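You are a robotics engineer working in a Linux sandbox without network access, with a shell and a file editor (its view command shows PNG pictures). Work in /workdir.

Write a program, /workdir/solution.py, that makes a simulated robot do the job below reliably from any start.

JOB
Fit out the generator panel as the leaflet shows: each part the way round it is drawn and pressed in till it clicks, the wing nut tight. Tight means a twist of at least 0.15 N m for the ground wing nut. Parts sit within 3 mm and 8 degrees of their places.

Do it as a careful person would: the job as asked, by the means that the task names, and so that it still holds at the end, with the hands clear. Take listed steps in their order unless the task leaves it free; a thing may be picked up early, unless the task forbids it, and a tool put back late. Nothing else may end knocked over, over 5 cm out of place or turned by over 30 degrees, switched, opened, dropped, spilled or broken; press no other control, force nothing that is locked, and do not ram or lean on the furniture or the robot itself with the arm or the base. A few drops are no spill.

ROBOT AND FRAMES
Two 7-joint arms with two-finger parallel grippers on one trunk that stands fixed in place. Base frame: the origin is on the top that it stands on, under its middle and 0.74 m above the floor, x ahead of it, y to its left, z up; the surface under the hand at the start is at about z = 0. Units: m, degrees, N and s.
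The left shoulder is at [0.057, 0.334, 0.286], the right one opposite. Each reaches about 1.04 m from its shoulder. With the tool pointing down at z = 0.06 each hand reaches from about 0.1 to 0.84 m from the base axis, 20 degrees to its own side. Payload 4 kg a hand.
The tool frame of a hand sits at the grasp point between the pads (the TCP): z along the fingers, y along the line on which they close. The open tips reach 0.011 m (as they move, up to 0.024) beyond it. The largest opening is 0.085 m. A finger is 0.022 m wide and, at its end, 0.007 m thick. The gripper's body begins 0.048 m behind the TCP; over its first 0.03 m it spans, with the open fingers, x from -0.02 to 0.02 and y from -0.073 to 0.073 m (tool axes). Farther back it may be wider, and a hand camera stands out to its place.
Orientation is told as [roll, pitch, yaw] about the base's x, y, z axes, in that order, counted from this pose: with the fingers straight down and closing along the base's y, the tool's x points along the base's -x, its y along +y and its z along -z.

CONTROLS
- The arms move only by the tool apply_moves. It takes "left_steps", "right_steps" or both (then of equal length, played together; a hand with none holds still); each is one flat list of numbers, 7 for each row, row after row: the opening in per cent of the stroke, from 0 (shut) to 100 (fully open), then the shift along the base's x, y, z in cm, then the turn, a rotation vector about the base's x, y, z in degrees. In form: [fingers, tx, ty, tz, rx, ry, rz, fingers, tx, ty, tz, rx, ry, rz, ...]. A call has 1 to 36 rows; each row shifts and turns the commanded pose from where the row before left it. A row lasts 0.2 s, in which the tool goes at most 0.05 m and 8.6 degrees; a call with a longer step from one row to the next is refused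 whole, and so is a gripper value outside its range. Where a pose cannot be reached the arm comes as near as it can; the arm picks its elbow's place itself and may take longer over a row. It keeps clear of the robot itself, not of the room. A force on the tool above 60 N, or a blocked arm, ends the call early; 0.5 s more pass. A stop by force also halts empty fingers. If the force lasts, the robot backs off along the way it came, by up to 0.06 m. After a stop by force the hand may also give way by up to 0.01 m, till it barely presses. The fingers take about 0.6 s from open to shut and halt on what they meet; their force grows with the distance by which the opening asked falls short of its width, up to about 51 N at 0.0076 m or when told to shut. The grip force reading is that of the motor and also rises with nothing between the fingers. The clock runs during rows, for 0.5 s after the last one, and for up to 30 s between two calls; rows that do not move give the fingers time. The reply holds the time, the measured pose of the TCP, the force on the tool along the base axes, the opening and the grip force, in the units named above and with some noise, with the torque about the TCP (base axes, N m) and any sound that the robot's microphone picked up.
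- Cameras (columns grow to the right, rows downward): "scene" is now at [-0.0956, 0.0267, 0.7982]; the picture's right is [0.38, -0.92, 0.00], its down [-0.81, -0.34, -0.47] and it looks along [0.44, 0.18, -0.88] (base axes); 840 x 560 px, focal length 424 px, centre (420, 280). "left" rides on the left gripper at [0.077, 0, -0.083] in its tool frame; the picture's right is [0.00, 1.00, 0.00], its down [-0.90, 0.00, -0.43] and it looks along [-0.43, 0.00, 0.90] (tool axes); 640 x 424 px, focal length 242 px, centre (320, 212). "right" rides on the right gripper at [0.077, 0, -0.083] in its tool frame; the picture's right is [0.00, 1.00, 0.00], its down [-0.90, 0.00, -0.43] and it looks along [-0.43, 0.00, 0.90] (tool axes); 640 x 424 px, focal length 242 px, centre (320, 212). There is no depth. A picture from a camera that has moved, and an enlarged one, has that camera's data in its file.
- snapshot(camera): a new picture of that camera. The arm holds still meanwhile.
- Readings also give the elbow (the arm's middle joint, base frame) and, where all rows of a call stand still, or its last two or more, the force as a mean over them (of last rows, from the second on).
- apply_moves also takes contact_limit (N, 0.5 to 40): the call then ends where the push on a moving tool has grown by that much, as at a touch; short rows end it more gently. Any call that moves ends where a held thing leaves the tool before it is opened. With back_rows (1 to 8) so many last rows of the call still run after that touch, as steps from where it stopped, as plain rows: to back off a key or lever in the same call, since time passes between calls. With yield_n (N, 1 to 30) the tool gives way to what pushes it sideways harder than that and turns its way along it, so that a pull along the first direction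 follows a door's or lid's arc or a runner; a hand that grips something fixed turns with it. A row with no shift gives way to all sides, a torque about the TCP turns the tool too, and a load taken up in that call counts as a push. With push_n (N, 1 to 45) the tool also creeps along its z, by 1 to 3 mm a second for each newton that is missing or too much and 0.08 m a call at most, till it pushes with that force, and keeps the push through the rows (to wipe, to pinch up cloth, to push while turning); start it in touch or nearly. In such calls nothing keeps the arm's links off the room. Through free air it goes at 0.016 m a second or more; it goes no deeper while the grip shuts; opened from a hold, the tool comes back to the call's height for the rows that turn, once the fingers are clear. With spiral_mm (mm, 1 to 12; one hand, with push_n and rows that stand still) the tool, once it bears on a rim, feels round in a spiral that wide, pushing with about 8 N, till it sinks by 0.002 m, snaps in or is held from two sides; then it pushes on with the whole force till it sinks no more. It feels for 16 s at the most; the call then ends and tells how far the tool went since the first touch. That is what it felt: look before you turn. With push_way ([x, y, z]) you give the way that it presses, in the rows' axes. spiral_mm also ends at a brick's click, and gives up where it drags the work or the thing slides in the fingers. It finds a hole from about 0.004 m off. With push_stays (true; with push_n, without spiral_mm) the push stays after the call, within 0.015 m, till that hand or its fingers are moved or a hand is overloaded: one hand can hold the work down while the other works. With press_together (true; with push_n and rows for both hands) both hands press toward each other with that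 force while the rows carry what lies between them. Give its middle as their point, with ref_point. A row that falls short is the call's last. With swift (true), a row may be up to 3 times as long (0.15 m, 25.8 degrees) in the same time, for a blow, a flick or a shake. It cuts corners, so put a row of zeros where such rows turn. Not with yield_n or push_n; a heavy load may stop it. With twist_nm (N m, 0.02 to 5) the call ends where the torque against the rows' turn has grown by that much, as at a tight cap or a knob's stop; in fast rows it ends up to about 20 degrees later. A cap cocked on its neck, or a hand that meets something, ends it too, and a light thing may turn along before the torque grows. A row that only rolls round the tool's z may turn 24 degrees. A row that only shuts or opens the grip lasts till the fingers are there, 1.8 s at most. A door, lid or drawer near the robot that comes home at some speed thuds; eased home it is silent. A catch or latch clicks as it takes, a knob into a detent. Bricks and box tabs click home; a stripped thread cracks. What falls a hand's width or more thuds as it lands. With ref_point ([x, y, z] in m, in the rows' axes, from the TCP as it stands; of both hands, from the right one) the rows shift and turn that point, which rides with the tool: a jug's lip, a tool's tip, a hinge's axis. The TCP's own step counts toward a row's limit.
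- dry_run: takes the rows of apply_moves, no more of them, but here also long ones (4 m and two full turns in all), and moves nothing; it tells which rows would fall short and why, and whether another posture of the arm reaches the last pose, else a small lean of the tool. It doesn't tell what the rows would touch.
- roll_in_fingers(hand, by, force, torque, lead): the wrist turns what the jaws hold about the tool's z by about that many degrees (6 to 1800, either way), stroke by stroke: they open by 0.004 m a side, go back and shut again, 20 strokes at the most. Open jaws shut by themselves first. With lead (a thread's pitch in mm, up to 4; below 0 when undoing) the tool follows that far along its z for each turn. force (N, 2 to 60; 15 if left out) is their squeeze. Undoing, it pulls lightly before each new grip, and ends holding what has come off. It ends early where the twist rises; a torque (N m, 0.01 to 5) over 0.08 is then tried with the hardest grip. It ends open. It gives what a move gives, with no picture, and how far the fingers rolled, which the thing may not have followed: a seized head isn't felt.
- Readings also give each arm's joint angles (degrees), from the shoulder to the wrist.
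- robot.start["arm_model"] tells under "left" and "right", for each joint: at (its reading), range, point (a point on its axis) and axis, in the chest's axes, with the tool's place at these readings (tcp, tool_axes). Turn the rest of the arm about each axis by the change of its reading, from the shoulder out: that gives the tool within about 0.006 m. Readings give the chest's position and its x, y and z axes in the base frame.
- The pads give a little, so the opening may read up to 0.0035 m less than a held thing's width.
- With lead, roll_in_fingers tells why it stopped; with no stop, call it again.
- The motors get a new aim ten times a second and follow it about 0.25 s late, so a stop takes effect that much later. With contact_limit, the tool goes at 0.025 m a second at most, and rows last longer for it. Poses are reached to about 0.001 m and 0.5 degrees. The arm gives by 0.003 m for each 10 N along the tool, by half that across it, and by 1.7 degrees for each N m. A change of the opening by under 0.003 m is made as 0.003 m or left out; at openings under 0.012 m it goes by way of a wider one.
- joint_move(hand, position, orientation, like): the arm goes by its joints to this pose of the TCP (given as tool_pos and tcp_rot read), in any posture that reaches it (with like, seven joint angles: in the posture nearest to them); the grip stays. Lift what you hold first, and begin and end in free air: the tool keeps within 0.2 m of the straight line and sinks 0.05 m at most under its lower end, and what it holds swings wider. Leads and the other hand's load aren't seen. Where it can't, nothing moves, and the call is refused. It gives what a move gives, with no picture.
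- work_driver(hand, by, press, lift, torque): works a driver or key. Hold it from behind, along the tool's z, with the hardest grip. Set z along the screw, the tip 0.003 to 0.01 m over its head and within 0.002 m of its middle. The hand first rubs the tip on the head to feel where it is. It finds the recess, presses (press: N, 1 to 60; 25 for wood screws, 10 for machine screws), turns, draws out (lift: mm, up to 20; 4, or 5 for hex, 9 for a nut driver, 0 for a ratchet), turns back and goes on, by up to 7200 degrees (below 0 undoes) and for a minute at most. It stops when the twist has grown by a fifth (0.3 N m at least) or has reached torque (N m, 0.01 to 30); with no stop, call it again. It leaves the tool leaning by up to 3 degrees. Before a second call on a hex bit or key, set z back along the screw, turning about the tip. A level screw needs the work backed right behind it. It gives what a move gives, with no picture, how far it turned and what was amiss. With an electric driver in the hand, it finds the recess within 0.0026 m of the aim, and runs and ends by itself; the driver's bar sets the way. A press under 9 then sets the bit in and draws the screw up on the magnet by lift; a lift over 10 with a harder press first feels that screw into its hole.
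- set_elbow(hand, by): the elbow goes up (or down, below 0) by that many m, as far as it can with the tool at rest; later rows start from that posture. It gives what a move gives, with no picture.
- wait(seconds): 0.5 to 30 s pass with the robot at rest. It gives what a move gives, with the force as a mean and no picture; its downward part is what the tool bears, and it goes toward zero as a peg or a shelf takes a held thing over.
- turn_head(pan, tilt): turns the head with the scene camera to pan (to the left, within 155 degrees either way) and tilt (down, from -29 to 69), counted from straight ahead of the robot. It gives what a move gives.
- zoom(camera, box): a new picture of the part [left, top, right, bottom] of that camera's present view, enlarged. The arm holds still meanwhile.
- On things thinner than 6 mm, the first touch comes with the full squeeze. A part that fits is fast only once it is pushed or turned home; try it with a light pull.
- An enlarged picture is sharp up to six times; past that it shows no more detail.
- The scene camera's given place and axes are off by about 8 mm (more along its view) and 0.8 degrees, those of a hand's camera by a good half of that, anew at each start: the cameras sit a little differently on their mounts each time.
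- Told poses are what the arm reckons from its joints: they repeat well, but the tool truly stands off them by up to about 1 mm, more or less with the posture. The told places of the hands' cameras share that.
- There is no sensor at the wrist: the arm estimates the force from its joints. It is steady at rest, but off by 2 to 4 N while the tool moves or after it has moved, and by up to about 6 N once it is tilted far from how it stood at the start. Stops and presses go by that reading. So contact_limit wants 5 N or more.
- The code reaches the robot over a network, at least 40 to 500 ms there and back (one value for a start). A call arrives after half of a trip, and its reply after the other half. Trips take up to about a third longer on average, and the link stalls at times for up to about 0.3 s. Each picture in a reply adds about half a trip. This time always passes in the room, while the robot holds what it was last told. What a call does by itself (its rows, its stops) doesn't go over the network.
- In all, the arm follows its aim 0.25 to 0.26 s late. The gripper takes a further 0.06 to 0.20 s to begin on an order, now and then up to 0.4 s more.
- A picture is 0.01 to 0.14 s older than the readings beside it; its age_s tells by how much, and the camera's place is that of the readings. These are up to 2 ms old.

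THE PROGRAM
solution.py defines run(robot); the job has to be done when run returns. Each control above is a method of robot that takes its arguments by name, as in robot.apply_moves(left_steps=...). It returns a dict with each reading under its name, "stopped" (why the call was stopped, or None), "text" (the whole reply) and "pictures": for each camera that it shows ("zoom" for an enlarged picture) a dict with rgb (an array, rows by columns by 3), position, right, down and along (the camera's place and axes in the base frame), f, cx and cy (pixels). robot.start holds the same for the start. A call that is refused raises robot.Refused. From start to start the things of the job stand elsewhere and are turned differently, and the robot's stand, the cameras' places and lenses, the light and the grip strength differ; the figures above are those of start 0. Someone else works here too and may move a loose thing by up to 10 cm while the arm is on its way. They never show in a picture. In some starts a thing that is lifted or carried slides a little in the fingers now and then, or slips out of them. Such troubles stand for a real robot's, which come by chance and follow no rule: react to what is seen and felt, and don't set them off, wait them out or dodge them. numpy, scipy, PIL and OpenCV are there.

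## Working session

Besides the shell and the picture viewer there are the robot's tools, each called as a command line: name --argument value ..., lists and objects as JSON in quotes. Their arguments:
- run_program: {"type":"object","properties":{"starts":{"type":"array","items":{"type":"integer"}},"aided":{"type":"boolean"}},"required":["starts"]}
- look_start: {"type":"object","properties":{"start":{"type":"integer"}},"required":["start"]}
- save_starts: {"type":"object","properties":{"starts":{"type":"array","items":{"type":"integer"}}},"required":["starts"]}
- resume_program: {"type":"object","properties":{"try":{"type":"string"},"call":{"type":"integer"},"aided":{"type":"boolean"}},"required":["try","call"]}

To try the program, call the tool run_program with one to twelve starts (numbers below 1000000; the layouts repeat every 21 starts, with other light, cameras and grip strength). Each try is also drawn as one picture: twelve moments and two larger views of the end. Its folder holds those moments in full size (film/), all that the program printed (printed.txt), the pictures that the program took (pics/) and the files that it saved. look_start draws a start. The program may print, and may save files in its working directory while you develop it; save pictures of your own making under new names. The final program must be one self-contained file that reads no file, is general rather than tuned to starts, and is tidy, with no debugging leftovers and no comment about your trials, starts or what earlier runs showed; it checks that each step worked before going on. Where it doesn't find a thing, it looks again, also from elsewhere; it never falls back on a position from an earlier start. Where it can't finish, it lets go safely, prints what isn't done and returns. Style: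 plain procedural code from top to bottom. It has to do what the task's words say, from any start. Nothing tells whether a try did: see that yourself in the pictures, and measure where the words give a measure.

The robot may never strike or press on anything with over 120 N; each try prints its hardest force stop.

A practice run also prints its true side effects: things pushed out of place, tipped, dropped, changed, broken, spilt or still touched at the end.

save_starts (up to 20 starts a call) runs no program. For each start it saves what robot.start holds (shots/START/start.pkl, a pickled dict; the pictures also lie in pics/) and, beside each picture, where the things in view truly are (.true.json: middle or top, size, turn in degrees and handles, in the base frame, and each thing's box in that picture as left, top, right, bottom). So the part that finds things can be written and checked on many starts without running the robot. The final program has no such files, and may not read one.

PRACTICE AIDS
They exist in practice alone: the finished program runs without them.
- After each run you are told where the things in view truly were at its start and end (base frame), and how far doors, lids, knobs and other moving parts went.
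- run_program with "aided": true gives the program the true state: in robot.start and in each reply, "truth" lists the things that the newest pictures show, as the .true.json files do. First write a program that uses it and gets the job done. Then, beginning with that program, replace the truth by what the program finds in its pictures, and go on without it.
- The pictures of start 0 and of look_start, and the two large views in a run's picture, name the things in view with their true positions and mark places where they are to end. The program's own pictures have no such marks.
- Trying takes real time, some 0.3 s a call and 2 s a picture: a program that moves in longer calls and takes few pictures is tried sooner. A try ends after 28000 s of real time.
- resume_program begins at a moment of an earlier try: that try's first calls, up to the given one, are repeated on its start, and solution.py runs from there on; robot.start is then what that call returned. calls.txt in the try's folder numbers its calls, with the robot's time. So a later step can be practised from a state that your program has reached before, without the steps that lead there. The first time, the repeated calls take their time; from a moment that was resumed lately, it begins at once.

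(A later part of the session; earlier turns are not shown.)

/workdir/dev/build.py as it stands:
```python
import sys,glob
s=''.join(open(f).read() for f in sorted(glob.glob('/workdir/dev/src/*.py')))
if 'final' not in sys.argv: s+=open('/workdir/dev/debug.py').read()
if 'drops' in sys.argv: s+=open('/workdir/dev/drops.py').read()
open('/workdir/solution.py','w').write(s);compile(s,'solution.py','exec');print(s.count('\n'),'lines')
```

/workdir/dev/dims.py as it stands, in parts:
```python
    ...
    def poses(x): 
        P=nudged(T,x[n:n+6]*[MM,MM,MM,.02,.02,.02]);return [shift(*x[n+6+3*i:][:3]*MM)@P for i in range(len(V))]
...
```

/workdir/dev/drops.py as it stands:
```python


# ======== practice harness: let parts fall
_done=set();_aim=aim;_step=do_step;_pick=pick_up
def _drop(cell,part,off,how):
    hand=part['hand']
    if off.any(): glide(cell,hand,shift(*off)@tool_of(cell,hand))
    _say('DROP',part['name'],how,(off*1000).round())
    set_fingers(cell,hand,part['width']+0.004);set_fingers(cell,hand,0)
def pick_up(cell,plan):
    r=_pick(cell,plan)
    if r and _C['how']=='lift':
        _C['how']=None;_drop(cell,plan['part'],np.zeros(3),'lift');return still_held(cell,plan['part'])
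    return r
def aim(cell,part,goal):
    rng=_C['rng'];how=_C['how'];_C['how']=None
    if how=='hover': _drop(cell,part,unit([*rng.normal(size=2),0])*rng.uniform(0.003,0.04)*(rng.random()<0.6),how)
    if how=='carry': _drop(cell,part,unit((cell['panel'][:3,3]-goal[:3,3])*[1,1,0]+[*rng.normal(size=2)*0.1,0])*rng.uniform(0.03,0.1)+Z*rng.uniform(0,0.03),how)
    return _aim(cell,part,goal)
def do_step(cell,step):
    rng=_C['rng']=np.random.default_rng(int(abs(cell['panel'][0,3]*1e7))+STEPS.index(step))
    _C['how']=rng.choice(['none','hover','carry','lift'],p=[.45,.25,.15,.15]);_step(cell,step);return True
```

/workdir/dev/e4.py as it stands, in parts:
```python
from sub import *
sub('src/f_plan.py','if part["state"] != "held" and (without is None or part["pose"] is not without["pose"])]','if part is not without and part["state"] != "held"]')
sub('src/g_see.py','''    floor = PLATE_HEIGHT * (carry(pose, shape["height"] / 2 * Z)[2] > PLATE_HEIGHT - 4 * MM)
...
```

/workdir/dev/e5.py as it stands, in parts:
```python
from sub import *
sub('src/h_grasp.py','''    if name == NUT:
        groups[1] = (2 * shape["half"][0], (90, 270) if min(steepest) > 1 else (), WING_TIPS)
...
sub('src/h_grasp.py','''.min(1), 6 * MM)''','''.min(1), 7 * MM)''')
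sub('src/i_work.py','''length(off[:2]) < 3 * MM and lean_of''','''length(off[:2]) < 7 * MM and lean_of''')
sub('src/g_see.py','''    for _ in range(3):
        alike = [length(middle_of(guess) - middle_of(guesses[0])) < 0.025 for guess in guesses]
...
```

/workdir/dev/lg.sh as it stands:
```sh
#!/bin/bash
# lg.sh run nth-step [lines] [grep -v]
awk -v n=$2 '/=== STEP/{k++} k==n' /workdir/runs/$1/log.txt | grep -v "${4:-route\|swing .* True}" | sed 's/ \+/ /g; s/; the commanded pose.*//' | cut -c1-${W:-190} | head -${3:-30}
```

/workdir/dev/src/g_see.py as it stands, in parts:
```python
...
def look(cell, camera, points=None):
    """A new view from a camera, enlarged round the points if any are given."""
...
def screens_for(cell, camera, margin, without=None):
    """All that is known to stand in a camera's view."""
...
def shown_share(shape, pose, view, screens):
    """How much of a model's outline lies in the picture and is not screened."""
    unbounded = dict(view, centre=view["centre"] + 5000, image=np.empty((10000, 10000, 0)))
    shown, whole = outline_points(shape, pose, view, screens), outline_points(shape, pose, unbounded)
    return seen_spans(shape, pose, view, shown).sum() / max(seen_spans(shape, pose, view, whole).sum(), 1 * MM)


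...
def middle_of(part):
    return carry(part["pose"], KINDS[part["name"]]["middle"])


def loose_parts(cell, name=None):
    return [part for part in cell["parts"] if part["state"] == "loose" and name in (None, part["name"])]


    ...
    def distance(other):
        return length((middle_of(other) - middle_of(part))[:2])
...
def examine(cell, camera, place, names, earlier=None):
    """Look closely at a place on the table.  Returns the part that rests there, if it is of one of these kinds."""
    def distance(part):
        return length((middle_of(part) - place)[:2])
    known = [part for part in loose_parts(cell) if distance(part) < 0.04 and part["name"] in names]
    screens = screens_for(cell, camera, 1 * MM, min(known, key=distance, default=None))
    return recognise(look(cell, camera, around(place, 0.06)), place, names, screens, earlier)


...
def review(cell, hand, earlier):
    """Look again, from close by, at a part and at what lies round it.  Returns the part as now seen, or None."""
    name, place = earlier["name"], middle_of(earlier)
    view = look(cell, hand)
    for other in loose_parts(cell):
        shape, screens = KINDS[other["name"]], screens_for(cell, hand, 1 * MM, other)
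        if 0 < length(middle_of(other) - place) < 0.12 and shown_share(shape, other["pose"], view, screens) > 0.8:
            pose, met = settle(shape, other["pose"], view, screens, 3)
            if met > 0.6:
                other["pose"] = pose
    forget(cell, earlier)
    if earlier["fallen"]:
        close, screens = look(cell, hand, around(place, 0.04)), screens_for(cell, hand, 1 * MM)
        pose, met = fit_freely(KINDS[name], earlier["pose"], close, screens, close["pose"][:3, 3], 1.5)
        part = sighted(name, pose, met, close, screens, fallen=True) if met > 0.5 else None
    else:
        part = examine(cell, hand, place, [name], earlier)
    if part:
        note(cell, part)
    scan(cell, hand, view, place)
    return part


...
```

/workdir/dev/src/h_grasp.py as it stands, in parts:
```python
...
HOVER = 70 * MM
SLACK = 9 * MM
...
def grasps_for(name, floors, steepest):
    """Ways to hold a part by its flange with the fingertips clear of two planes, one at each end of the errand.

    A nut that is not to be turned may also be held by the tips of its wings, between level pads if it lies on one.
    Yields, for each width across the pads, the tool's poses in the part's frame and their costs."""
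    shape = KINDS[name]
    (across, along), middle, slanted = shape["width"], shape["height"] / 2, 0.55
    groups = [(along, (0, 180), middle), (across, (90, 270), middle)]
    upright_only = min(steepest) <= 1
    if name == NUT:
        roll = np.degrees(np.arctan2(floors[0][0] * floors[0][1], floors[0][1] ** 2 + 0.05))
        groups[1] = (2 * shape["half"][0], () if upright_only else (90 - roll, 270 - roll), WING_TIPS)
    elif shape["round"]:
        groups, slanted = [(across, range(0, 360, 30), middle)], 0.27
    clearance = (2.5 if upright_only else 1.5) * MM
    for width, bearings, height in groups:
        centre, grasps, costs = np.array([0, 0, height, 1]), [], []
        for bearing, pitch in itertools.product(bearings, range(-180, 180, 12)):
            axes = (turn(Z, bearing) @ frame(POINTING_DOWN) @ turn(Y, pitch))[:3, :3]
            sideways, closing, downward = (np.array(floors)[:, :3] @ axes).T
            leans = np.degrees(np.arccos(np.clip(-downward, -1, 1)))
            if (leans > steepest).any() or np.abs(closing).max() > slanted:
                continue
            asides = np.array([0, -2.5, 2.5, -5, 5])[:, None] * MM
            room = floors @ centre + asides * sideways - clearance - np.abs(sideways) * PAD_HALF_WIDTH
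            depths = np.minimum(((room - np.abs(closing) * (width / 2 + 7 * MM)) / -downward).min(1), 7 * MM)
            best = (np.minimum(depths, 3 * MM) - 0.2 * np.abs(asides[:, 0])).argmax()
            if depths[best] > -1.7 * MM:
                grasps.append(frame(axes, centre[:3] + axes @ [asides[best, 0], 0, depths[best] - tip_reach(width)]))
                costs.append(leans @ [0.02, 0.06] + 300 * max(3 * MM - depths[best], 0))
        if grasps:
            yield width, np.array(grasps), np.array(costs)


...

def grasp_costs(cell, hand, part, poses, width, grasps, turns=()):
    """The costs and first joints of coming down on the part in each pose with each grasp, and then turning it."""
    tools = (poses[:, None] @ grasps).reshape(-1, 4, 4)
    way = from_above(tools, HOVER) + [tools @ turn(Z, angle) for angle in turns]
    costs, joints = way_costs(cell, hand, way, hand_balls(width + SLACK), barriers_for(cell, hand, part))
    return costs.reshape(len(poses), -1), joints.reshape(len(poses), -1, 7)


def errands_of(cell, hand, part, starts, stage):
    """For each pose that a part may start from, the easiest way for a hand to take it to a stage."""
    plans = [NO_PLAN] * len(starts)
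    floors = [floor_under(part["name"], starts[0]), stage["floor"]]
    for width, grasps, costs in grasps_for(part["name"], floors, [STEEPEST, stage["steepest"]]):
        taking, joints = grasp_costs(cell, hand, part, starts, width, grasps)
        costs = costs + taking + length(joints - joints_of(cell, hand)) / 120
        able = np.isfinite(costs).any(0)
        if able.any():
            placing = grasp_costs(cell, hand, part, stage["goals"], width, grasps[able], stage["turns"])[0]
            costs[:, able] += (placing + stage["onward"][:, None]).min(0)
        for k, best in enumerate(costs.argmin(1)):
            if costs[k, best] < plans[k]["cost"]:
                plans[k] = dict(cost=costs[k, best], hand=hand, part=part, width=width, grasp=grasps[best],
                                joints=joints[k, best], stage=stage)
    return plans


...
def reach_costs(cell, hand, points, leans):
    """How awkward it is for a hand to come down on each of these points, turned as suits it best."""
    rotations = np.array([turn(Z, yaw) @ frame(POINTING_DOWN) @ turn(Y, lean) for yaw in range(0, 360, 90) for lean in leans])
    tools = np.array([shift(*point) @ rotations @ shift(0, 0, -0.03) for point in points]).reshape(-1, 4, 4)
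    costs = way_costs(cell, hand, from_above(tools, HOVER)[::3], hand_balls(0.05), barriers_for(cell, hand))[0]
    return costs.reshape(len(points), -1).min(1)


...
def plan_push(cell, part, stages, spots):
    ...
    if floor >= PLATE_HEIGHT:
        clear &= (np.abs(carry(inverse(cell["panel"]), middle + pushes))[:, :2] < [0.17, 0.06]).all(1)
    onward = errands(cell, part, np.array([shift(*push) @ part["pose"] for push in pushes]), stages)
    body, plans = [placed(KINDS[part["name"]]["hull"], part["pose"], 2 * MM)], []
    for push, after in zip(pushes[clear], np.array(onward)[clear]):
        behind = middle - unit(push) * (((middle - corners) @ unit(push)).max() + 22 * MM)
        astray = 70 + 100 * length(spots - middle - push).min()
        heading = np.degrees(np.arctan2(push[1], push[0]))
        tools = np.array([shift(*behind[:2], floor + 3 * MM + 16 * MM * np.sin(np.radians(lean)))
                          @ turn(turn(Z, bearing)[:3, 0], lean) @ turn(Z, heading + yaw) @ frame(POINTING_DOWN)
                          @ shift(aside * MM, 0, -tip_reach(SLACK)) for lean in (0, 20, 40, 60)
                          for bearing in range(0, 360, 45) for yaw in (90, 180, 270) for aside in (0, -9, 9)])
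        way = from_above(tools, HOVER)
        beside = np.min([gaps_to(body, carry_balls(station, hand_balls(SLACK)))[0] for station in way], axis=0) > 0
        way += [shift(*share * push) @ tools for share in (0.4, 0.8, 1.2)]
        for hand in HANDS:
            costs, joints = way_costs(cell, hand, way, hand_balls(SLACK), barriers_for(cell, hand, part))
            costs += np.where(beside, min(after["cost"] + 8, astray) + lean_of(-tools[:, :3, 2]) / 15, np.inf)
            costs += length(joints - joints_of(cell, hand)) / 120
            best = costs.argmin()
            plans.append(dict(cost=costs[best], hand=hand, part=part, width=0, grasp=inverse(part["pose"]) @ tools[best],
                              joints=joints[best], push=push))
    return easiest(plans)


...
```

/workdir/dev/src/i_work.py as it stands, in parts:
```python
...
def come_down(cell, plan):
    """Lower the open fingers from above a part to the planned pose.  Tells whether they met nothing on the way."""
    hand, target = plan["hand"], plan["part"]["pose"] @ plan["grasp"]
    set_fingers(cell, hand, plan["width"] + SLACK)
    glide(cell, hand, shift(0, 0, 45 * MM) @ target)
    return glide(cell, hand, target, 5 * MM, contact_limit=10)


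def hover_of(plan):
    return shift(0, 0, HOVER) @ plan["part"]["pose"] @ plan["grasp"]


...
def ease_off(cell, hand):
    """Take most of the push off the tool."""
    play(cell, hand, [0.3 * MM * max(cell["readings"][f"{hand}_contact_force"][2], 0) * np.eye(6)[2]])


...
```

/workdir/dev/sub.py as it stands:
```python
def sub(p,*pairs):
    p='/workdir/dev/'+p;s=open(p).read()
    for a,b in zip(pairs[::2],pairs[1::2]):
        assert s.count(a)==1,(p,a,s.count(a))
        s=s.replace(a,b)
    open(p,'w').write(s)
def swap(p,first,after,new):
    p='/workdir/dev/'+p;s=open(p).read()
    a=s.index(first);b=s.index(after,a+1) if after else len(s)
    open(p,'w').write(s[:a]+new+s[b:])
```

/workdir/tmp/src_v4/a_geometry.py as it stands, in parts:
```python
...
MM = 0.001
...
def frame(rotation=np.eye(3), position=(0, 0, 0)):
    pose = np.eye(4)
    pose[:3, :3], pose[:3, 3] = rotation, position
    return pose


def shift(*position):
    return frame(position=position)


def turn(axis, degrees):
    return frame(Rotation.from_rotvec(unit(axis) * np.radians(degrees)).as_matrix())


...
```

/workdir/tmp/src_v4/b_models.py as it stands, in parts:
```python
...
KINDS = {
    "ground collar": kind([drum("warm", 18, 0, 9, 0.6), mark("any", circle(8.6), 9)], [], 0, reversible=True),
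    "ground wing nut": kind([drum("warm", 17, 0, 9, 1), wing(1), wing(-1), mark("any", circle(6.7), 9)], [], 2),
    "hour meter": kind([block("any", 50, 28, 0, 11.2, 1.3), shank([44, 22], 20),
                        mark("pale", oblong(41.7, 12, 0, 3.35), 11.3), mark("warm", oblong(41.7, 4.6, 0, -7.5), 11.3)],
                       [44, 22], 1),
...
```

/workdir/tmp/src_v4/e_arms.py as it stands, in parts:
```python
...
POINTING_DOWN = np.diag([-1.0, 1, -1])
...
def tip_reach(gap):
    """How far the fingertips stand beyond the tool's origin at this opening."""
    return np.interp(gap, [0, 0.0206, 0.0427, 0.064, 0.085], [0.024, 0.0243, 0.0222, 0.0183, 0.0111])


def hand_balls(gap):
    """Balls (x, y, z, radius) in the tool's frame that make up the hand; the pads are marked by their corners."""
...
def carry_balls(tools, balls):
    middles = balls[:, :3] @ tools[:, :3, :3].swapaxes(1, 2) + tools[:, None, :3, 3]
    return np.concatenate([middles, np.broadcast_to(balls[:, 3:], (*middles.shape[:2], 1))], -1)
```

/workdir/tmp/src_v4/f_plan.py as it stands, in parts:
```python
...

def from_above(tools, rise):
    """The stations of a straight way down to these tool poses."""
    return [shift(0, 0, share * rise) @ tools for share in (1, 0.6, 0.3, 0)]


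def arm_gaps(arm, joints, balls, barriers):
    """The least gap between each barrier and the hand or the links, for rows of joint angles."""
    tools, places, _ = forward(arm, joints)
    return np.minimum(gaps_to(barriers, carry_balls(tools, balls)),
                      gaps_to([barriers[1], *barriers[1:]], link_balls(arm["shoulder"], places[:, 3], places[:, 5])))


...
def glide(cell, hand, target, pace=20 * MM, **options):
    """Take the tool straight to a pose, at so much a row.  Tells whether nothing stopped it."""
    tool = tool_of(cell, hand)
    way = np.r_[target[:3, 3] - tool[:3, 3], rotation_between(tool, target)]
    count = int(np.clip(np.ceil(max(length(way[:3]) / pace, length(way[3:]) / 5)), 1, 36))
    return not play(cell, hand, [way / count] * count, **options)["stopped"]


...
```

View /workdir/tmp/m.png

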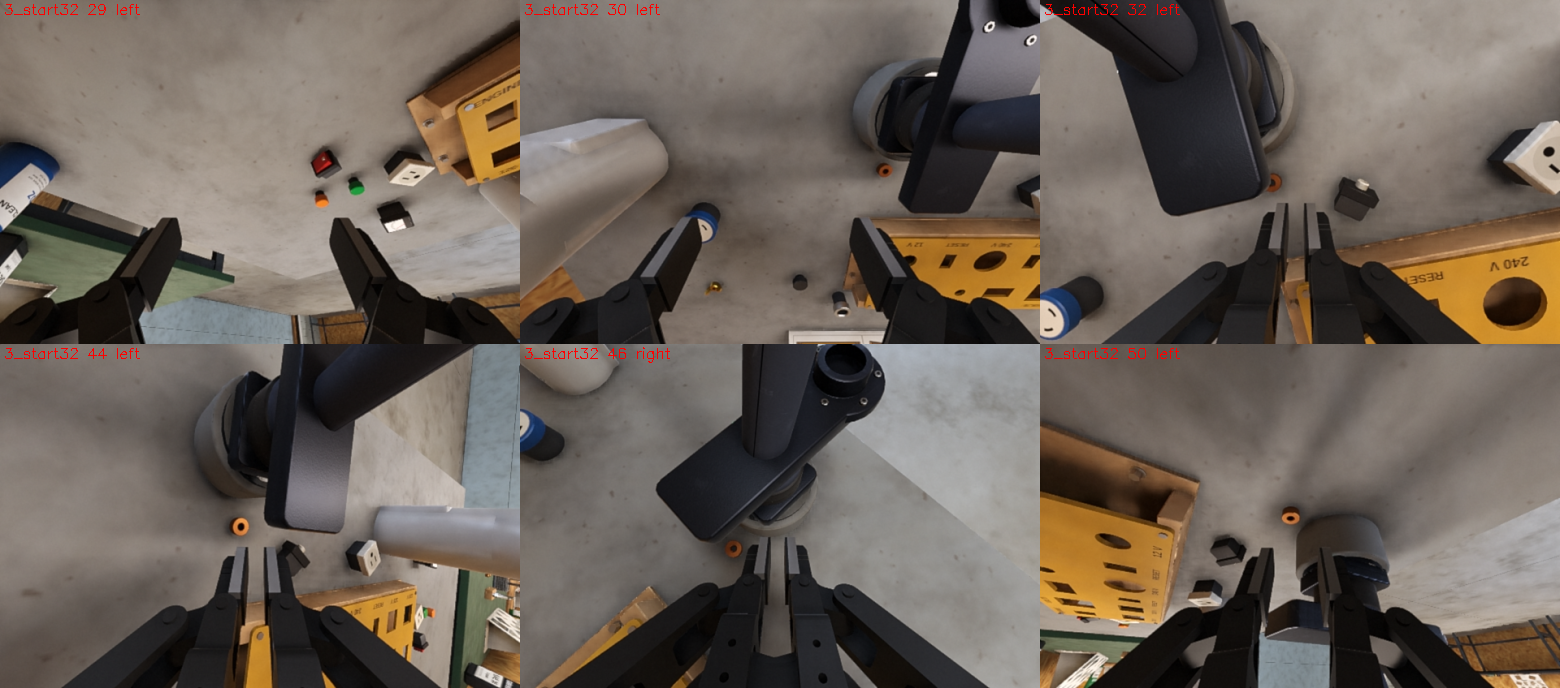

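```bash
cd /workdir/dev; W=175 ./lg.sh 023_start23 2 32 'route\|swing .* True\|press\|fallen?'; W=175 ./lg.sh 023_start26 14 24 'route\|swing .* True\|fallen?'; W=175 ./lg.sh 023_start22 12 24 'route\|swing .* True\|fallen?'
```

```text
[ 141.8] === STEP ('ground wing nut', (153.8, 36, 12)) call 56
[ 141.8] plan left cost 17.9 direct False pitch 36
[ 145.7] recognise w031 [892. 146. 8.] ground wing nut at [892.7 145.7 8.2] yaw 172.4 lean 0 | true ground wing nut d [ 0.7 0.7 -0.8] yaw -8.0 tilt 0 met 0.83
[ 145.7] plan left cost 17.7 direct False pitch 36
[ 155.5] pick_up False F [ 1.9 -0.2 -2.3] gap 26.1 width 16.9
[ 155.5] plan left cost 21.0 direct False pitch 36
[ 167.1] recognise w033 [893. 146. 8.] ground wing nut at [903.6 145.9 8.4] yaw 172.5 lean 0 | true ground wing nut d [ 0.6 0.9 -0.6] yaw -7.0 tilt 0 met 0.70
[ 167.1] plan left cost 21.7 direct False pitch 36
[ 177.5] pick_up False F [-0.9 -0.8 -2.2] gap 26.1 width 16.9
[ 177.5] plan left cost 27.0 direct False pitch 36
[ 189.0] recognise w035 [904. 146. 8.] ground wing nut at [912.6 145.8 8.3] yaw -6.3 lean 0 | true ground wing nut d [ 0.6 0.8 -0.7] yaw -6.0 tilt 0 met 0.77
[ 189.0] plan left cost 24.6 direct False pitch 36
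[ 198.6] pick_up False F [ 0.4 -1.5 -1.4] gap 26.1 width 16.9
[ 198.6] plan left cost 29.1 direct False pitch 36
[ 213.8] recognise w037 [913. 146. 8.] ground wing nut at [923.1 144.8 8.3] yaw 173.4 lean 0 | true ground wing nut d [ 0.1 0.8 -0.7] yaw -7.0 tilt 0 met 0.70
[ 213.8] plan left cost 29.2 direct False pitch 36
[ 226.6] pick_up False F [ 0.1 -0.8 -1.6] gap 26.1 width 16.9
[ 226.6] plan left cost 33.1 direct False pitch 36
[ 242.1] recognise w039 [923. 145. 8.] ground wing nut at [933.6 143.9 8.3] yaw -5.7 lean 0 | true ground wing nut d [ 0.6 0.9 -0.7] yaw -6.0 tilt 0 met 0.77
[ 242.1] plan left cost 29.7 direct False pitch 36
[ 255.5] pick_up False F [ 1.2 -0.3 -2.4] gap 26.1 width 16.9
[ 255.5] plan left cost 34.8 direct push [-0.021 -0.077 0. ] pitch 40
[ 265.9] recognise w041 [934. 144. 8.] ground wing nut at [943.4 143.2 8.3] yaw -5.9 lean 0 | true ground wing nut d [ 0.4 1.2 -0.7] yaw -6.0 tilt 0 met 0.69
[ 265.9] plan left cost 34.2 direct False pitch 36
[ 278.1] recognise w043 [943. 143. 8.] ground wing nut at [943.3 143.4 8.1] yaw -6.0 lean 0 | true ground wing nut d [ 0.3 1.4 -0.9] yaw -6.0 tilt 0 met 0.70
[ 278.1] plan left cost 33.9 direct False pitch 36
[ 291.3] pick_up False F [-0.9 -3. -1.3] gap 26.1 width 16.9
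[ 291.3] plan left cost 37.6 direct push [-0.021 -0.077 0. ] pitch 40
[ 303.1] recognise w045 [943. 143. 8.] ground wing nut at [949.8 142.8 8.2] yaw 174.3 lean 0 | true ground wing nut d [-0.2 0.8 -0.8] yaw -6.0 tilt 0 met 0.70
[ 303.1] plan left cost 35.4 direct False pitch 36
[ 314.2] recognise w047 [950. 143. 8.] ground wing nut at [950.3 142.8 8.1] yaw 174.3 lean 0 | true ground wing nut d [ 0.3 0.8 -0.9] yaw -6.0 tilt 0 met 0.81
[ 314.2] plan left cost 34.7 direct False pitch 36
[1099.2] === STEP ('dust cap', (148, -36, 11)) call 532
[1099.2] plan right cost 3.9 direct True pitch 12
[1102.5] recognise w108 [55. 70. 9.] dust cap at [56.2 69.3 9.1] yaw -0.0 lean 0 | true dust cap d [ 0.2 -0.7 0.1] yaw 43.0 tilt 0 met 0.94
[1102.5] plan right cost 3.7 direct True pitch 12
[1111.8] pick_up True F [1.5 1.5 1.2] gap 25.3 width 26.9
[1113.8] in hand w109 True [-1.4 -4.6 -3.5] [-8.1 4.9 0.7] dust cap at [217.8 132.3 120.3] yaw -14.6 lean 9 | true dust cap d [-3.2 -3.7 -3.7] yaw 28.0 tilt 0
[1113.8] aim [-0. 0. 0.] [0. 0. 0.]
[1119.1] press 8 {} z 86.3 [218.3 136. ] F [ 0.1 -0.8 3. ] gap 26.4 
[1120.0] set_in True [-0.2 -0.8 2.4] [-0.3 -0.1 0. ]
[1122.2] press 20 {} z 86.3 [218.2 136.1] F [-1.7 -7.7 19.9] gap 26.4 
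[1124.3] press 32 {} z 86.1 [218.6 136.2] F [ -2. -10.7 31.1] gap 26.4 
[1126.5] press 45 {} z 77.1 [218.7 135.3] F [ -2.1 -13.1 43.4] gap 26.0 
[1130.8] sits_right w110 False dust cap at [219.9 136.1 54. ] yaw -14.8 lean 0 | true dust cap d [-1.1 -0.9 -6. ] yaw 30.0 tilt 27
[1149.8] hunt w121 9 FOUND dust cap at [221. 137. 59.5] yaw -129.8 lean 25 | true dust cap d [ 0. -0. -0.5] yaw 30.0 tilt 26 met 0.89
[1149.8] search True []
[1149.8] plan right cost 4.0 direct True pitch 12
[1153.9] review dust cap at [221.2 136.6 59.6] yaw -127.2 lean 25 | true dust cap d [ 0.2 -0.4 -0.4] yaw 30.0 tilt 26 met 0.94
[1153.9] plan right cost 3.7 direct True pitch 12
[1162.8] pick_up True F [ 1.6 -2.8 2.3] gap 26.4 width 26.9
[1165.6] in hand w124 True [ 0.2 1. -0.3] [ 0. 1.7 -0. ] dust cap at [220.9 135.1 123.4] yaw -134.8 lean 2 | true dust cap d [ 0.9 -0.9 0.4] yaw 25.0 tilt 2
[1165.6] aim [0. 0. 0.] [0. 0. 0.]
[1171.1] press 8 {} z 84.0 [220.6 137.1] F [0.3 1.1 1.6] gap 26.4 
[1173.1] press 14 {} z 82.1 [220.5 137.3] F [-0.9 -0.2 13.1] gap 26.4 
[1174.0] set_in True [-0.7 0.5 1.8] [-0.3 -0.1 -0. ]
[ 829.1] === STEP ('round outlet', (27, -36, 0)) call 410
[ 829.1] plan left cost 5.0 direct True pitch 24
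[ 841.2] recognise w080 [835. 113. 19.] round outlet at [836.7 112.2 18.6] yaw -2.2 lean 0 | true round outlet d [-0.3 0.2 -0.4] yaw 118.0 tilt 0 met 0.93
[ 841.2] plan left cost 4.3 direct True pitch 24
[ 850.1] pick_up True F [1.9 1.1 1.3] gap 49.6 width 49.8
[ 854.5] in hand w081 True [ 0.3 0.7 -0.6] [-0.3 0.6 0.6] round outlet at [525.7 -40.6 105. ] yaw 0.7 lean 1 | true round outlet d [-0.3 0.4 -0. ] yaw 121.0 tilt 0
[ 854.5] aim [0. 0. 0.] [0. 0. 0.]
[ 860.6] press 8 {} z 67.4 [523.4 -41.6] F [-1.4 3.9 8.2] gap 49.6 
[ 861.5] set_in True [ 0.7 -0.1 -0.2] [ 0. 0. -0.3]
[ 863.5] press 20 {} z 67.3 [523.5 -41.6] F [-4.7 6.5 18.4] gap 49.6 
[ 865.6] press 32 {} z 67.1 [523.5 -41.5] F [-9.6 10.5 31.7] gap 49.6 
[ 867.6] ! apply_moves None snap
[ 867.6] press 45 {} z 65.6 [523.3 -41. ] F [-13.9 14.4 45.4] gap 49.6 snap
[ 868.5] ! apply_moves None pop
[ 871.9] sits_right w082 True round outlet at [526.2 -40.7 35.8] yaw 0.1 lean 0 | true round outlet d [-0.8 0.3 -0.2] yaw 120.0 tilt 0
[ 878.6] press 20 {} z 79.6 [528. -43.6] F [-4.6 6. 20.9] gap 31.5 snappop
[ 880.6] press 32 {} z 79.1 [528.2 -43.8] F [-6.7 7.8 31.5] gap 31.9 snappop
[ 882.7] ! apply_moves None snap
[ 882.7] press 45 {} z 78.4 [527.7 -44.2] F [-12.2 11.4 44.2] gap 33.3 snappopsnap
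[ 884.1] ! apply_moves stopped in row 1 (left hand): the held thing left the tool
[ 885.7] fingertips 0 snappopsnap
[ 885.7] STEP DONE round outlet
```

```bash
cd /workdir/dev; cat > e6.py <<'E'
from sub import *
swap('src/f_plan.py','def from_above','def arm_gaps','''def drawn_back(tools, distance, slanted=False):
    """Tool poses at a distance from these: straight above them, or else back along the fingers."""
    return tools @ shift(0, 0, -distance) if slanted else shift(0, 0, distance) @ tools


''')
sub('src/h_grasp.py','''            asides = np.array([0, -2.5, 2.5, -5, 5])[:, None] * MM
''','''            asides = np.arange(-7.5, 8, 2.5)[:, None] * MM
''','''0.2 * np.abs(asides[:, 0])).argmax()''','''40 * asides[:, 0] ** 2).argmax()''',
'''def grasp_costs(cell, hand, part, poses, width, grasps, turns=()):''','''def way_down(tools, slanted=False):
    """The stations of a straight way to these tool poses."""
    return [drawn_back(tools, share * HOVER, slanted) for share in (1, 0.6, 0.3, 0)]


def grasp_costs(cell, hand, part, poses, width, grasps, turns=(), slanted=False):''',
'''    way = from_above(tools, HOVER) + [''','''    way = way_down(tools, slanted) + [''',
'''        taking, joints = grasp_costs(cell, hand, part, starts, width, grasps)
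        costs = costs + taking + length''','''        for slanted in (False, True):
            taking, joints = grasp_costs(cell, hand, part, starts, width, grasps, slanted=slanted)
            if np.isfinite(taking).any():
                break
        costs = costs + taking + 2 * slanted + length''',
'''joints=joints[k, best], stage=stage)''','''joints=joints[k, best], slanted=slanted, stage=stage)''',
'''from_above(tools, HOVER)[::3]''','''way_down(tools)[::3]''',
'''        way = from_above(tools, HOVER)
''','''        tools[:, 2, 3] += floor + 2.5 * MM - carry_balls(tools, hand_balls(SLACK))[..., 2].min(1)
        way = way_down(tools)
''','''joints=joints[best], push=push))''','''joints=joints[best], slanted=False, push=push))''',
'''        tools = np.array([shift(*behind[:2], floor + 3 * MM + 16 * MM * np.sin(np.radians(lean)))
                          @ turn(turn(Z, bearing)[:3, 0], lean) @ turn(Z, heading + yaw) @ frame(POINTING_DOWN)
                          @ shift(aside * MM, 0, -tip_reach(SLACK)) for lean in (0, 20, 40, 60)
                          for bearing in range(0, 360, 45) for yaw in (90, 180, 270) for aside in (0, -9, 9)])
''','''        tools = np.array([shift(*behind) @ turn(turn(Z, bearing)[:3, 0], lean) @ turn(Z, heading + yaw)
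                          @ frame(POINTING_DOWN) @ shift(aside * MM, 0, -tip_reach(SLACK)) for lean in (0, 20, 40, 60)
                          for bearing in range(0, 360, 45) for yaw in (90, 180, 270) for aside in (0, -9, 9)])
''')
s=open('src/h_grasp.py').read()
s=s.replace("middle, slanted = shape[\"width\"]","middle, askew = shape[\"width\"]").replace("groups, slanted = [","groups, askew = [").replace("np.abs(closing).max() > slanted","np.abs(closing).max() > askew")
open('src/h_grasp.py','w').write(s)
sub('src/i_work.py','''    glide(cell, hand, shift(0, 0, 45 * MM) @ target)
    return glide''','''    glide(cell, hand, drawn_back(target, 45 * MM, plan["slanted"]))
    return glide''','''    return shift(0, 0, HOVER) @ plan["part"]["pose"] @ plan["grasp"]''','''    return drawn_back(plan["part"]["pose"] @ plan["grasp"], HOVER, plan["slanted"])''',
'''[0.3 * MM * max(cell''','''[0.25 * MM * max(cell''')
sub('src/g_see.py','''    known = [part for part in loose_parts(cell) if distance(part) < 0.04 and part["name"] in names]
''','''    known = [part for part in loose_parts(cell) if distance(part) < 0.03 and part["name"] in names and not earlier]
''','''    """Look again, from close by, at a part and at what lies round it.  Returns the part as now seen, or None."""
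    name, place = earlier["name"], middle_of(earlier)
    view = look(cell, hand)
''','''    """Look again, from close by, at a part and at what lies round it.  Returns the part as now known, or None."""
    name, place = earlier["name"], middle_of(earlier)
    view = look(cell, hand)
    if shown_share(KINDS[name], earlier["pose"], view, screens_for(cell, hand, 1 * MM, earlier)) < 0.45:
        return earlier
''')
E
python3 e6.py; grep -n "from_above" src/*.py; python3 t_np.py 023_start32:32:1 023_start32:56:1 023_start23:30:2 023_start23:46:2; cat t_plan.py
```

```text
023_start32:32:1 ground collar [78.  5.  5.] panel [ 196. -166.  -37.] lean 0.0 floor 0.0 up in part [ 0. -0.  1.]
  rest 0.0 onward 9.2 grasps [(18, 132, [0, 0])] cost 19.57796082073083
  rest 90.0 onward inf grasps [] cost inf
  plan ('left', np.float64(10.6), None)
023_start23:30:2 ground wing nut [892. 146.   8.] panel [392. 151. -34.] lean 0.0 floor 0.0 up in part [0. 0. 1.]
  rest 0.0 onward 9.6 grasps [(17, 22, [5, 0]), (34, 22, [0, 0])] cost 17.051367028921256
  rest 90.0 onward 23.7 grasps [(34, 6, [0, 0])] cost inf
  rest 180.0 onward inf grasps [] cost inf
  rest 127.0 onward 34.2 grasps [] cost inf
  plan ('left', np.float64(17.1), None)
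023_start23:46:2 ground wing nut [950. 143.   8.] panel [450. 148. -34.] lean 0.0 floor 0.0 up in part [0. 0. 1.]
  rest 0.0 onward 9.6 grasps [(17, 22, [5, 0]), (34, 22, [0, 0])] cost 18.639675464214143
  rest 90.0 onward 23.8 grasps [(34, 6, [0, 0])] cost inf
  rest 180.0 onward inf grasps [] cost inf
  rest 127.0 onward 34.4 grasps [] cost inf
  plan ('left', np.float64(18.6), None)
from fake import *
def truths(n):
    out=[]
    for m in (n%21,n%21+21):
        for f in glob.glob(f'/workdir/shots/{m}/pics/*.true.json'):
            for t in json.load(open(f))['things']:
                if t['name'] in KINDS and not any(length(np.array(t['centre'])-u['centre'])<0.02 for u in out): out.append(t)
    return out
def truepose(t):
    sh=KINDS[t['name']]
    for rest in sh['rests']:
        if abs(lean_of(rest[:3,2])-t['tilt'])>8 or (t['tilt']>5 and abs(rest[2,0])<0.5): continue
        T=turn(Z,t['yaw']-np.degrees(np.arctan2(rest[1,0],rest[0,0])))@rest
        T[:2,3]+=np.array(t['centre'][:2])-carry(T,sh['middle'])[:2]
        return T
def truecell(n):
    f=f'/workdir/tmp/room{n}.pkl';cell=newcell(n)
    if not os.path.exists(f):
        find_work(cell);P=pickle.load(open('/workdir/tmp/panels.pkl','rb'))[n]
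        L=[t for t in json.load(open(f'/workdir/shots/{n}/pics/000_scene.true.json'))['things'] if 'leaflet' in t['name']][0]
        pickle.dump(dict(panel=P,wall=cell['wall'],leaflet=shift(*L['centre'][:2],0)@turn(Z,L['yaw'])@shift(0,-0.0965,0)),open(f,'wb'))
    cell.update(pickle.load(open(f,'rb')),doubt=MM)
    cell['parts']=[dict(name=t['name'],pose=truepose(t),state='loose',floor=0.0,fallen=False) for t in truths(n)]
    return cell
def pitch_of(g): return round(lean_of(-g[:3,2]))
def dry(cell,label=''):
    t0=time.time()
    s=f'{label} park {[park(cell,h) for h in HANDS]} {[int(q[0]) for q in cell["parked"].values()]}:'
    for step in STEPS:
        if not loose_parts(cell,step[0]): s+=' -';continue
        s+=' '+step[0].split()[-2 if 'meter' in step[0] or 'outlet' in step[0] else -1][:4]+'='
        cell["failed"] = {hand: [] for hand in HANDS}
        for k in range(9):
            plan=plan_step(cell,step)
            if plan is None:
                s+='NONE!!'
                for p in loose_parts(cell,step[0]): s+='%s%s^%d'%((carry(inverse(cell['panel']),middle_of(p))[:2]*1000).round().astype(int),(middle_of(p)[:2]*1000).round().astype(int),lean_of(p['pose'][:3,2]))
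                break
            part=plan['part'];hand=plan['hand']
            cell['readings'][hand+'_finger_gap']=plan['width']+SLACK
            ok=travel(cell,hand,shift(0,0,HOVER)@part['pose']@plan['grasp'],plan['joints'])
            s+='%s%d/%d'%(hand[0],plan['cost'],pitch_of(plan['grasp']))
            if not ok: s+='NOROUTE!!';continue
            if 'push' in plan:
                s+='PUSH%s>'%(plan['push'][:2]*1000).round().astype(int);part['pose']=shift(*plan['push'])@part['pose'];continue
            part.update(state="held", hand=hand, width=plan['width'], grasp=plan["grasp"], in_hand=inverse(plan["grasp"]))
            cell['readings'][hand+'_finger_gap']=plan['width']
            g=bring(cell,part,plan['stage']);last=plan['stage']['last']
            s+='%s%s'%('NOBRING!!' if g is None else '','' if last else '>')
            if g is not None and not last:
                sh=KINDS[part['name']];rs=[r@turn(Z,a) for r in sh['rests'] for a in range(0,360,30 if sh['alike']==0 else 360//sh['alike']) if lean_of(r[:3,2])<100]
                u=max(rs,key=lambda r:r[2,:3]@g[2,:3])[2,:3];g=grounded(g@frame(Rotation.align_vectors([g[2,:3]],[u])[0].as_matrix()),sh['corners'])
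                if sh['alike']==0 and lean_of(g[:3,2])>10: x,y,_=-Z@g[:3,:3];g=g@turn(Z,np.degrees(np.arctan2(y,x)))
            part.update(pose=plan['stage']['goals'][0] if g is None else g,state='fitted' if last else 'loose')
            if last: break
        else: s+='GAVEUP!!'
    print(s,'sim',round(cell['robot'].t),'cpu',round(time.time()-t0),flush=True)
if __name__=='__main__':
  for n in map(int,sys.argv[1:]): dry(truecell(n),n)
```

```bash
cd /workdir/dev; sed -i "s/shift(0,0,HOVER)@part\['pose'\]@plan\['grasp'\]/hover_of(plan)/" t_plan.py; (timeout 560 python3 t_plan.py 0 2 4 6 8 10 12 14 > ../tmp/p1.txt 2>&1 &) ; timeout 560 python3 t_plan.py 1 3 5 7 9 11 13 15 > ../tmp/p2.txt 2>&1; sleep 10; cat ../tmp/p1.txt ../tmp/p2.txt | cut -c1-330
```

```text
0 park [True, True] [-150, -20]: coll=l17/20PUSH[ 21 -77]>l3/0 nut=r3/0 hour=l3/12 volt=l3/0 swit=l9/24 ligh=l3/0 ligh=l15/36>r2/0 squa=l6/24 squa=l6/12 brea=l12/24 brea=r20/96>r8/24 roun=r1/0 port=r2/0 cap=r3/12 sim 181 cpu 53
2 park [True, True] [0, -60]: coll=l4/0 nut=l17/36>l3/0 hour=r2/0 volt=r2/0 swit=r17/60>r2/0 ligh=l2/0 ligh=l1/0 squa=l2/0 squa=r2/0 brea=l9/24 brea=r14/48>l2/0 roun=r2/0 port=r1/0 cap=l4/0 sim 168 cpu 18
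4 park [True, True] [0, -60]: coll=l3/0 nut=l15/24>l3/0 hour=l2/0 volt=r3/0 swit=l14/48>l2/0 ligh=r2/0 ligh=r1/0 squa=r2/0 squa=l2/0 brea=r15/48>l2/0 brea=r23/120>l9/24 roun=r2/0 port=r1/0 cap=l3/0 sim 182 cpu 35
6 park [True, True] [-130, 10]: coll=r3/0 nut=l7/0 hour=r2/0 volt=l3/0 swit=r18/84>l9/24 ligh=r3/0 ligh=r2/0 squa=l3/0 squa=l5/24 brea=l10/24 brea=l17/60>r2/0 roun=r3/12 port=r4/12 cap=r3/0 sim 197 cpu 24
8 park [True, True] [-140, -20]: coll=r3/0 nut=r3/0 hour=l3/0 volt=l3/0 swit=r24/60>l4/0 - ligh=r5/24 squa=l7/12 squa=r14/24>r2/0 brea=r19/84>l9/24 brea=r17/84>l8/24 roun=r1/0 port=l3/0 cap=l2/0 sim 255 cpu 42
10 park [True, True] [-150, -20]: coll=r3/0 nut=r5/0 hour=r6/12 volt=l4/0 swit=l17/84>l9/24 ligh=l3/0 ligh=l2/0 squa=l6/24 squa=r4/0 brea=r16/48>r2/0 brea=r15/60>r2/0 roun=l5/12 port=l2/0 cap=l3/0 sim 175 cpu 31
12 park [True, True] [-140, -20]: coll=r3/0 nut=r4/0 hour=l4/0 volt=l4/0 swit=l9/24 ligh=l2/0 ligh=l2/0 squa=l5/12 squa=r3/0 brea=r14/24 brea=r16/60>r2/0 roun=r3/12 port=l3/0 cap=l2/0 sim 176 cpu 23
14 park [True, True] [-140, -20]: coll=r3/0 nut=l5/0 hour=l3/0 volt=r5/12 swit=l9/24 ligh=l3/12 ligh=l2/0 squa=r4/12 squa=l6/24 brea=l10/24 brea=l17/84>l7/24 roun=l3/12 port=l2/0 cap=l2/0 sim 174 cpu 12
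1 park [True, True] [0, -60]: coll=r4/0 nut=l4/0 hour=l2/0 volt=l2/0 swit=l15/60>r2/0 ligh=r1/0 ligh=r2/0 squa=r2/0 squa=l2/0 brea=l8/24 brea=r9/24 roun=l5/24 port=r14/48>r2/0 cap=l3/0 sim 162 cpu 21
3 park [True, True] [-130, -30]: coll=l4/0 nut=l3/0 hour=l3/0 volt=l3/0 swit=l20/96>l9/24 ligh=r5/24 - squa=l5/12 squa=l5/12 brea=r9/24 brea=l16/48>r2/0 roun=r2/0 port=l3/0 cap=l2/0 sim 184 cpu 22
5 park [True, True] [-140, 20]: coll=r3/0 nut=r17/12>r3/0 hour=r4/24 volt=l4/12 swit=l15/48>l3/0 ligh=l2/0 ligh=l3/0 squa=l2/0 squa=l3/0 brea=l16/48>l3/0 brea=r21/84>l10/24 roun=r2/0 port=r2/0 cap=r3/12 sim 167 cpu 30
7 park [True, True] [-140, -20]: coll=r4/0 nut=r4/0 hour=r3/12 volt=l4/12 - ligh=r4/12 ligh=l3/0 squa=l4/12 squa=l6/24 brea=l14/60>r2/0 brea=r15/48>r2/0 roun=r2/0 port=l3/0 cap=r2/0 sim 166 cpu 28
9 park [True, True] [-60, 0]: coll=r3/0 nut=r15/24>r4/0 hour=l3/0 volt=l13/48>l2/0 swit=r9/24 ligh=r4/12 ligh=r5/24 squa=r3/0 squa=l6/24 brea=r19/84>r8/24 brea=l23/108>r8/24 roun=l3/0 port=r2/0 cap=l3/0 sim 208 cpu 34
11 park [True, True] [-130, -20]: - nut=l4/0 hour=l4/0 volt=l6/24 swit=l17/84>l9/24 ligh=l3/12 ligh=l3/12 squa=l6/24 squa=r7/12 brea=r17/48>r2/0 brea=r22/108>r9/24 roun=l6/12 port=l2/0 cap=l2/0 sim 166 cpu 36
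13 park [True, True] [-140, -20]: coll=l4/0 nut=l4/0 hour=l3/0 volt=l4/0 swit=l18/60>l4/0 ligh=l3/0 ligh=l2/0 squa=l7/24 - brea=l15/60>r2/0 brea=l16/60>r2/0 roun=r1/0 port=r6/24 cap=r3/12 sim 172 cpu 25
15 park [True, True] [-160, -20]: coll=r4/0 nut=r3/0 hour=l4/0 volt=l4/0 swit=l9/24 ligh=l3/12 - squa=l4/12 squa=l6/12 brea=l20/84>r10/24 brea=r22/99PUSH[21 77]>l9/24 roun=r2/0 port=r3/0 cap=r1/0 sim 159 cpu 36
```

```bash
cd /workdir; python3 dev/build.py; cp -r dev/src tmp/src_v5; rm -rf runs/021_*/w*.pkl
```

```text
2092 lines
```

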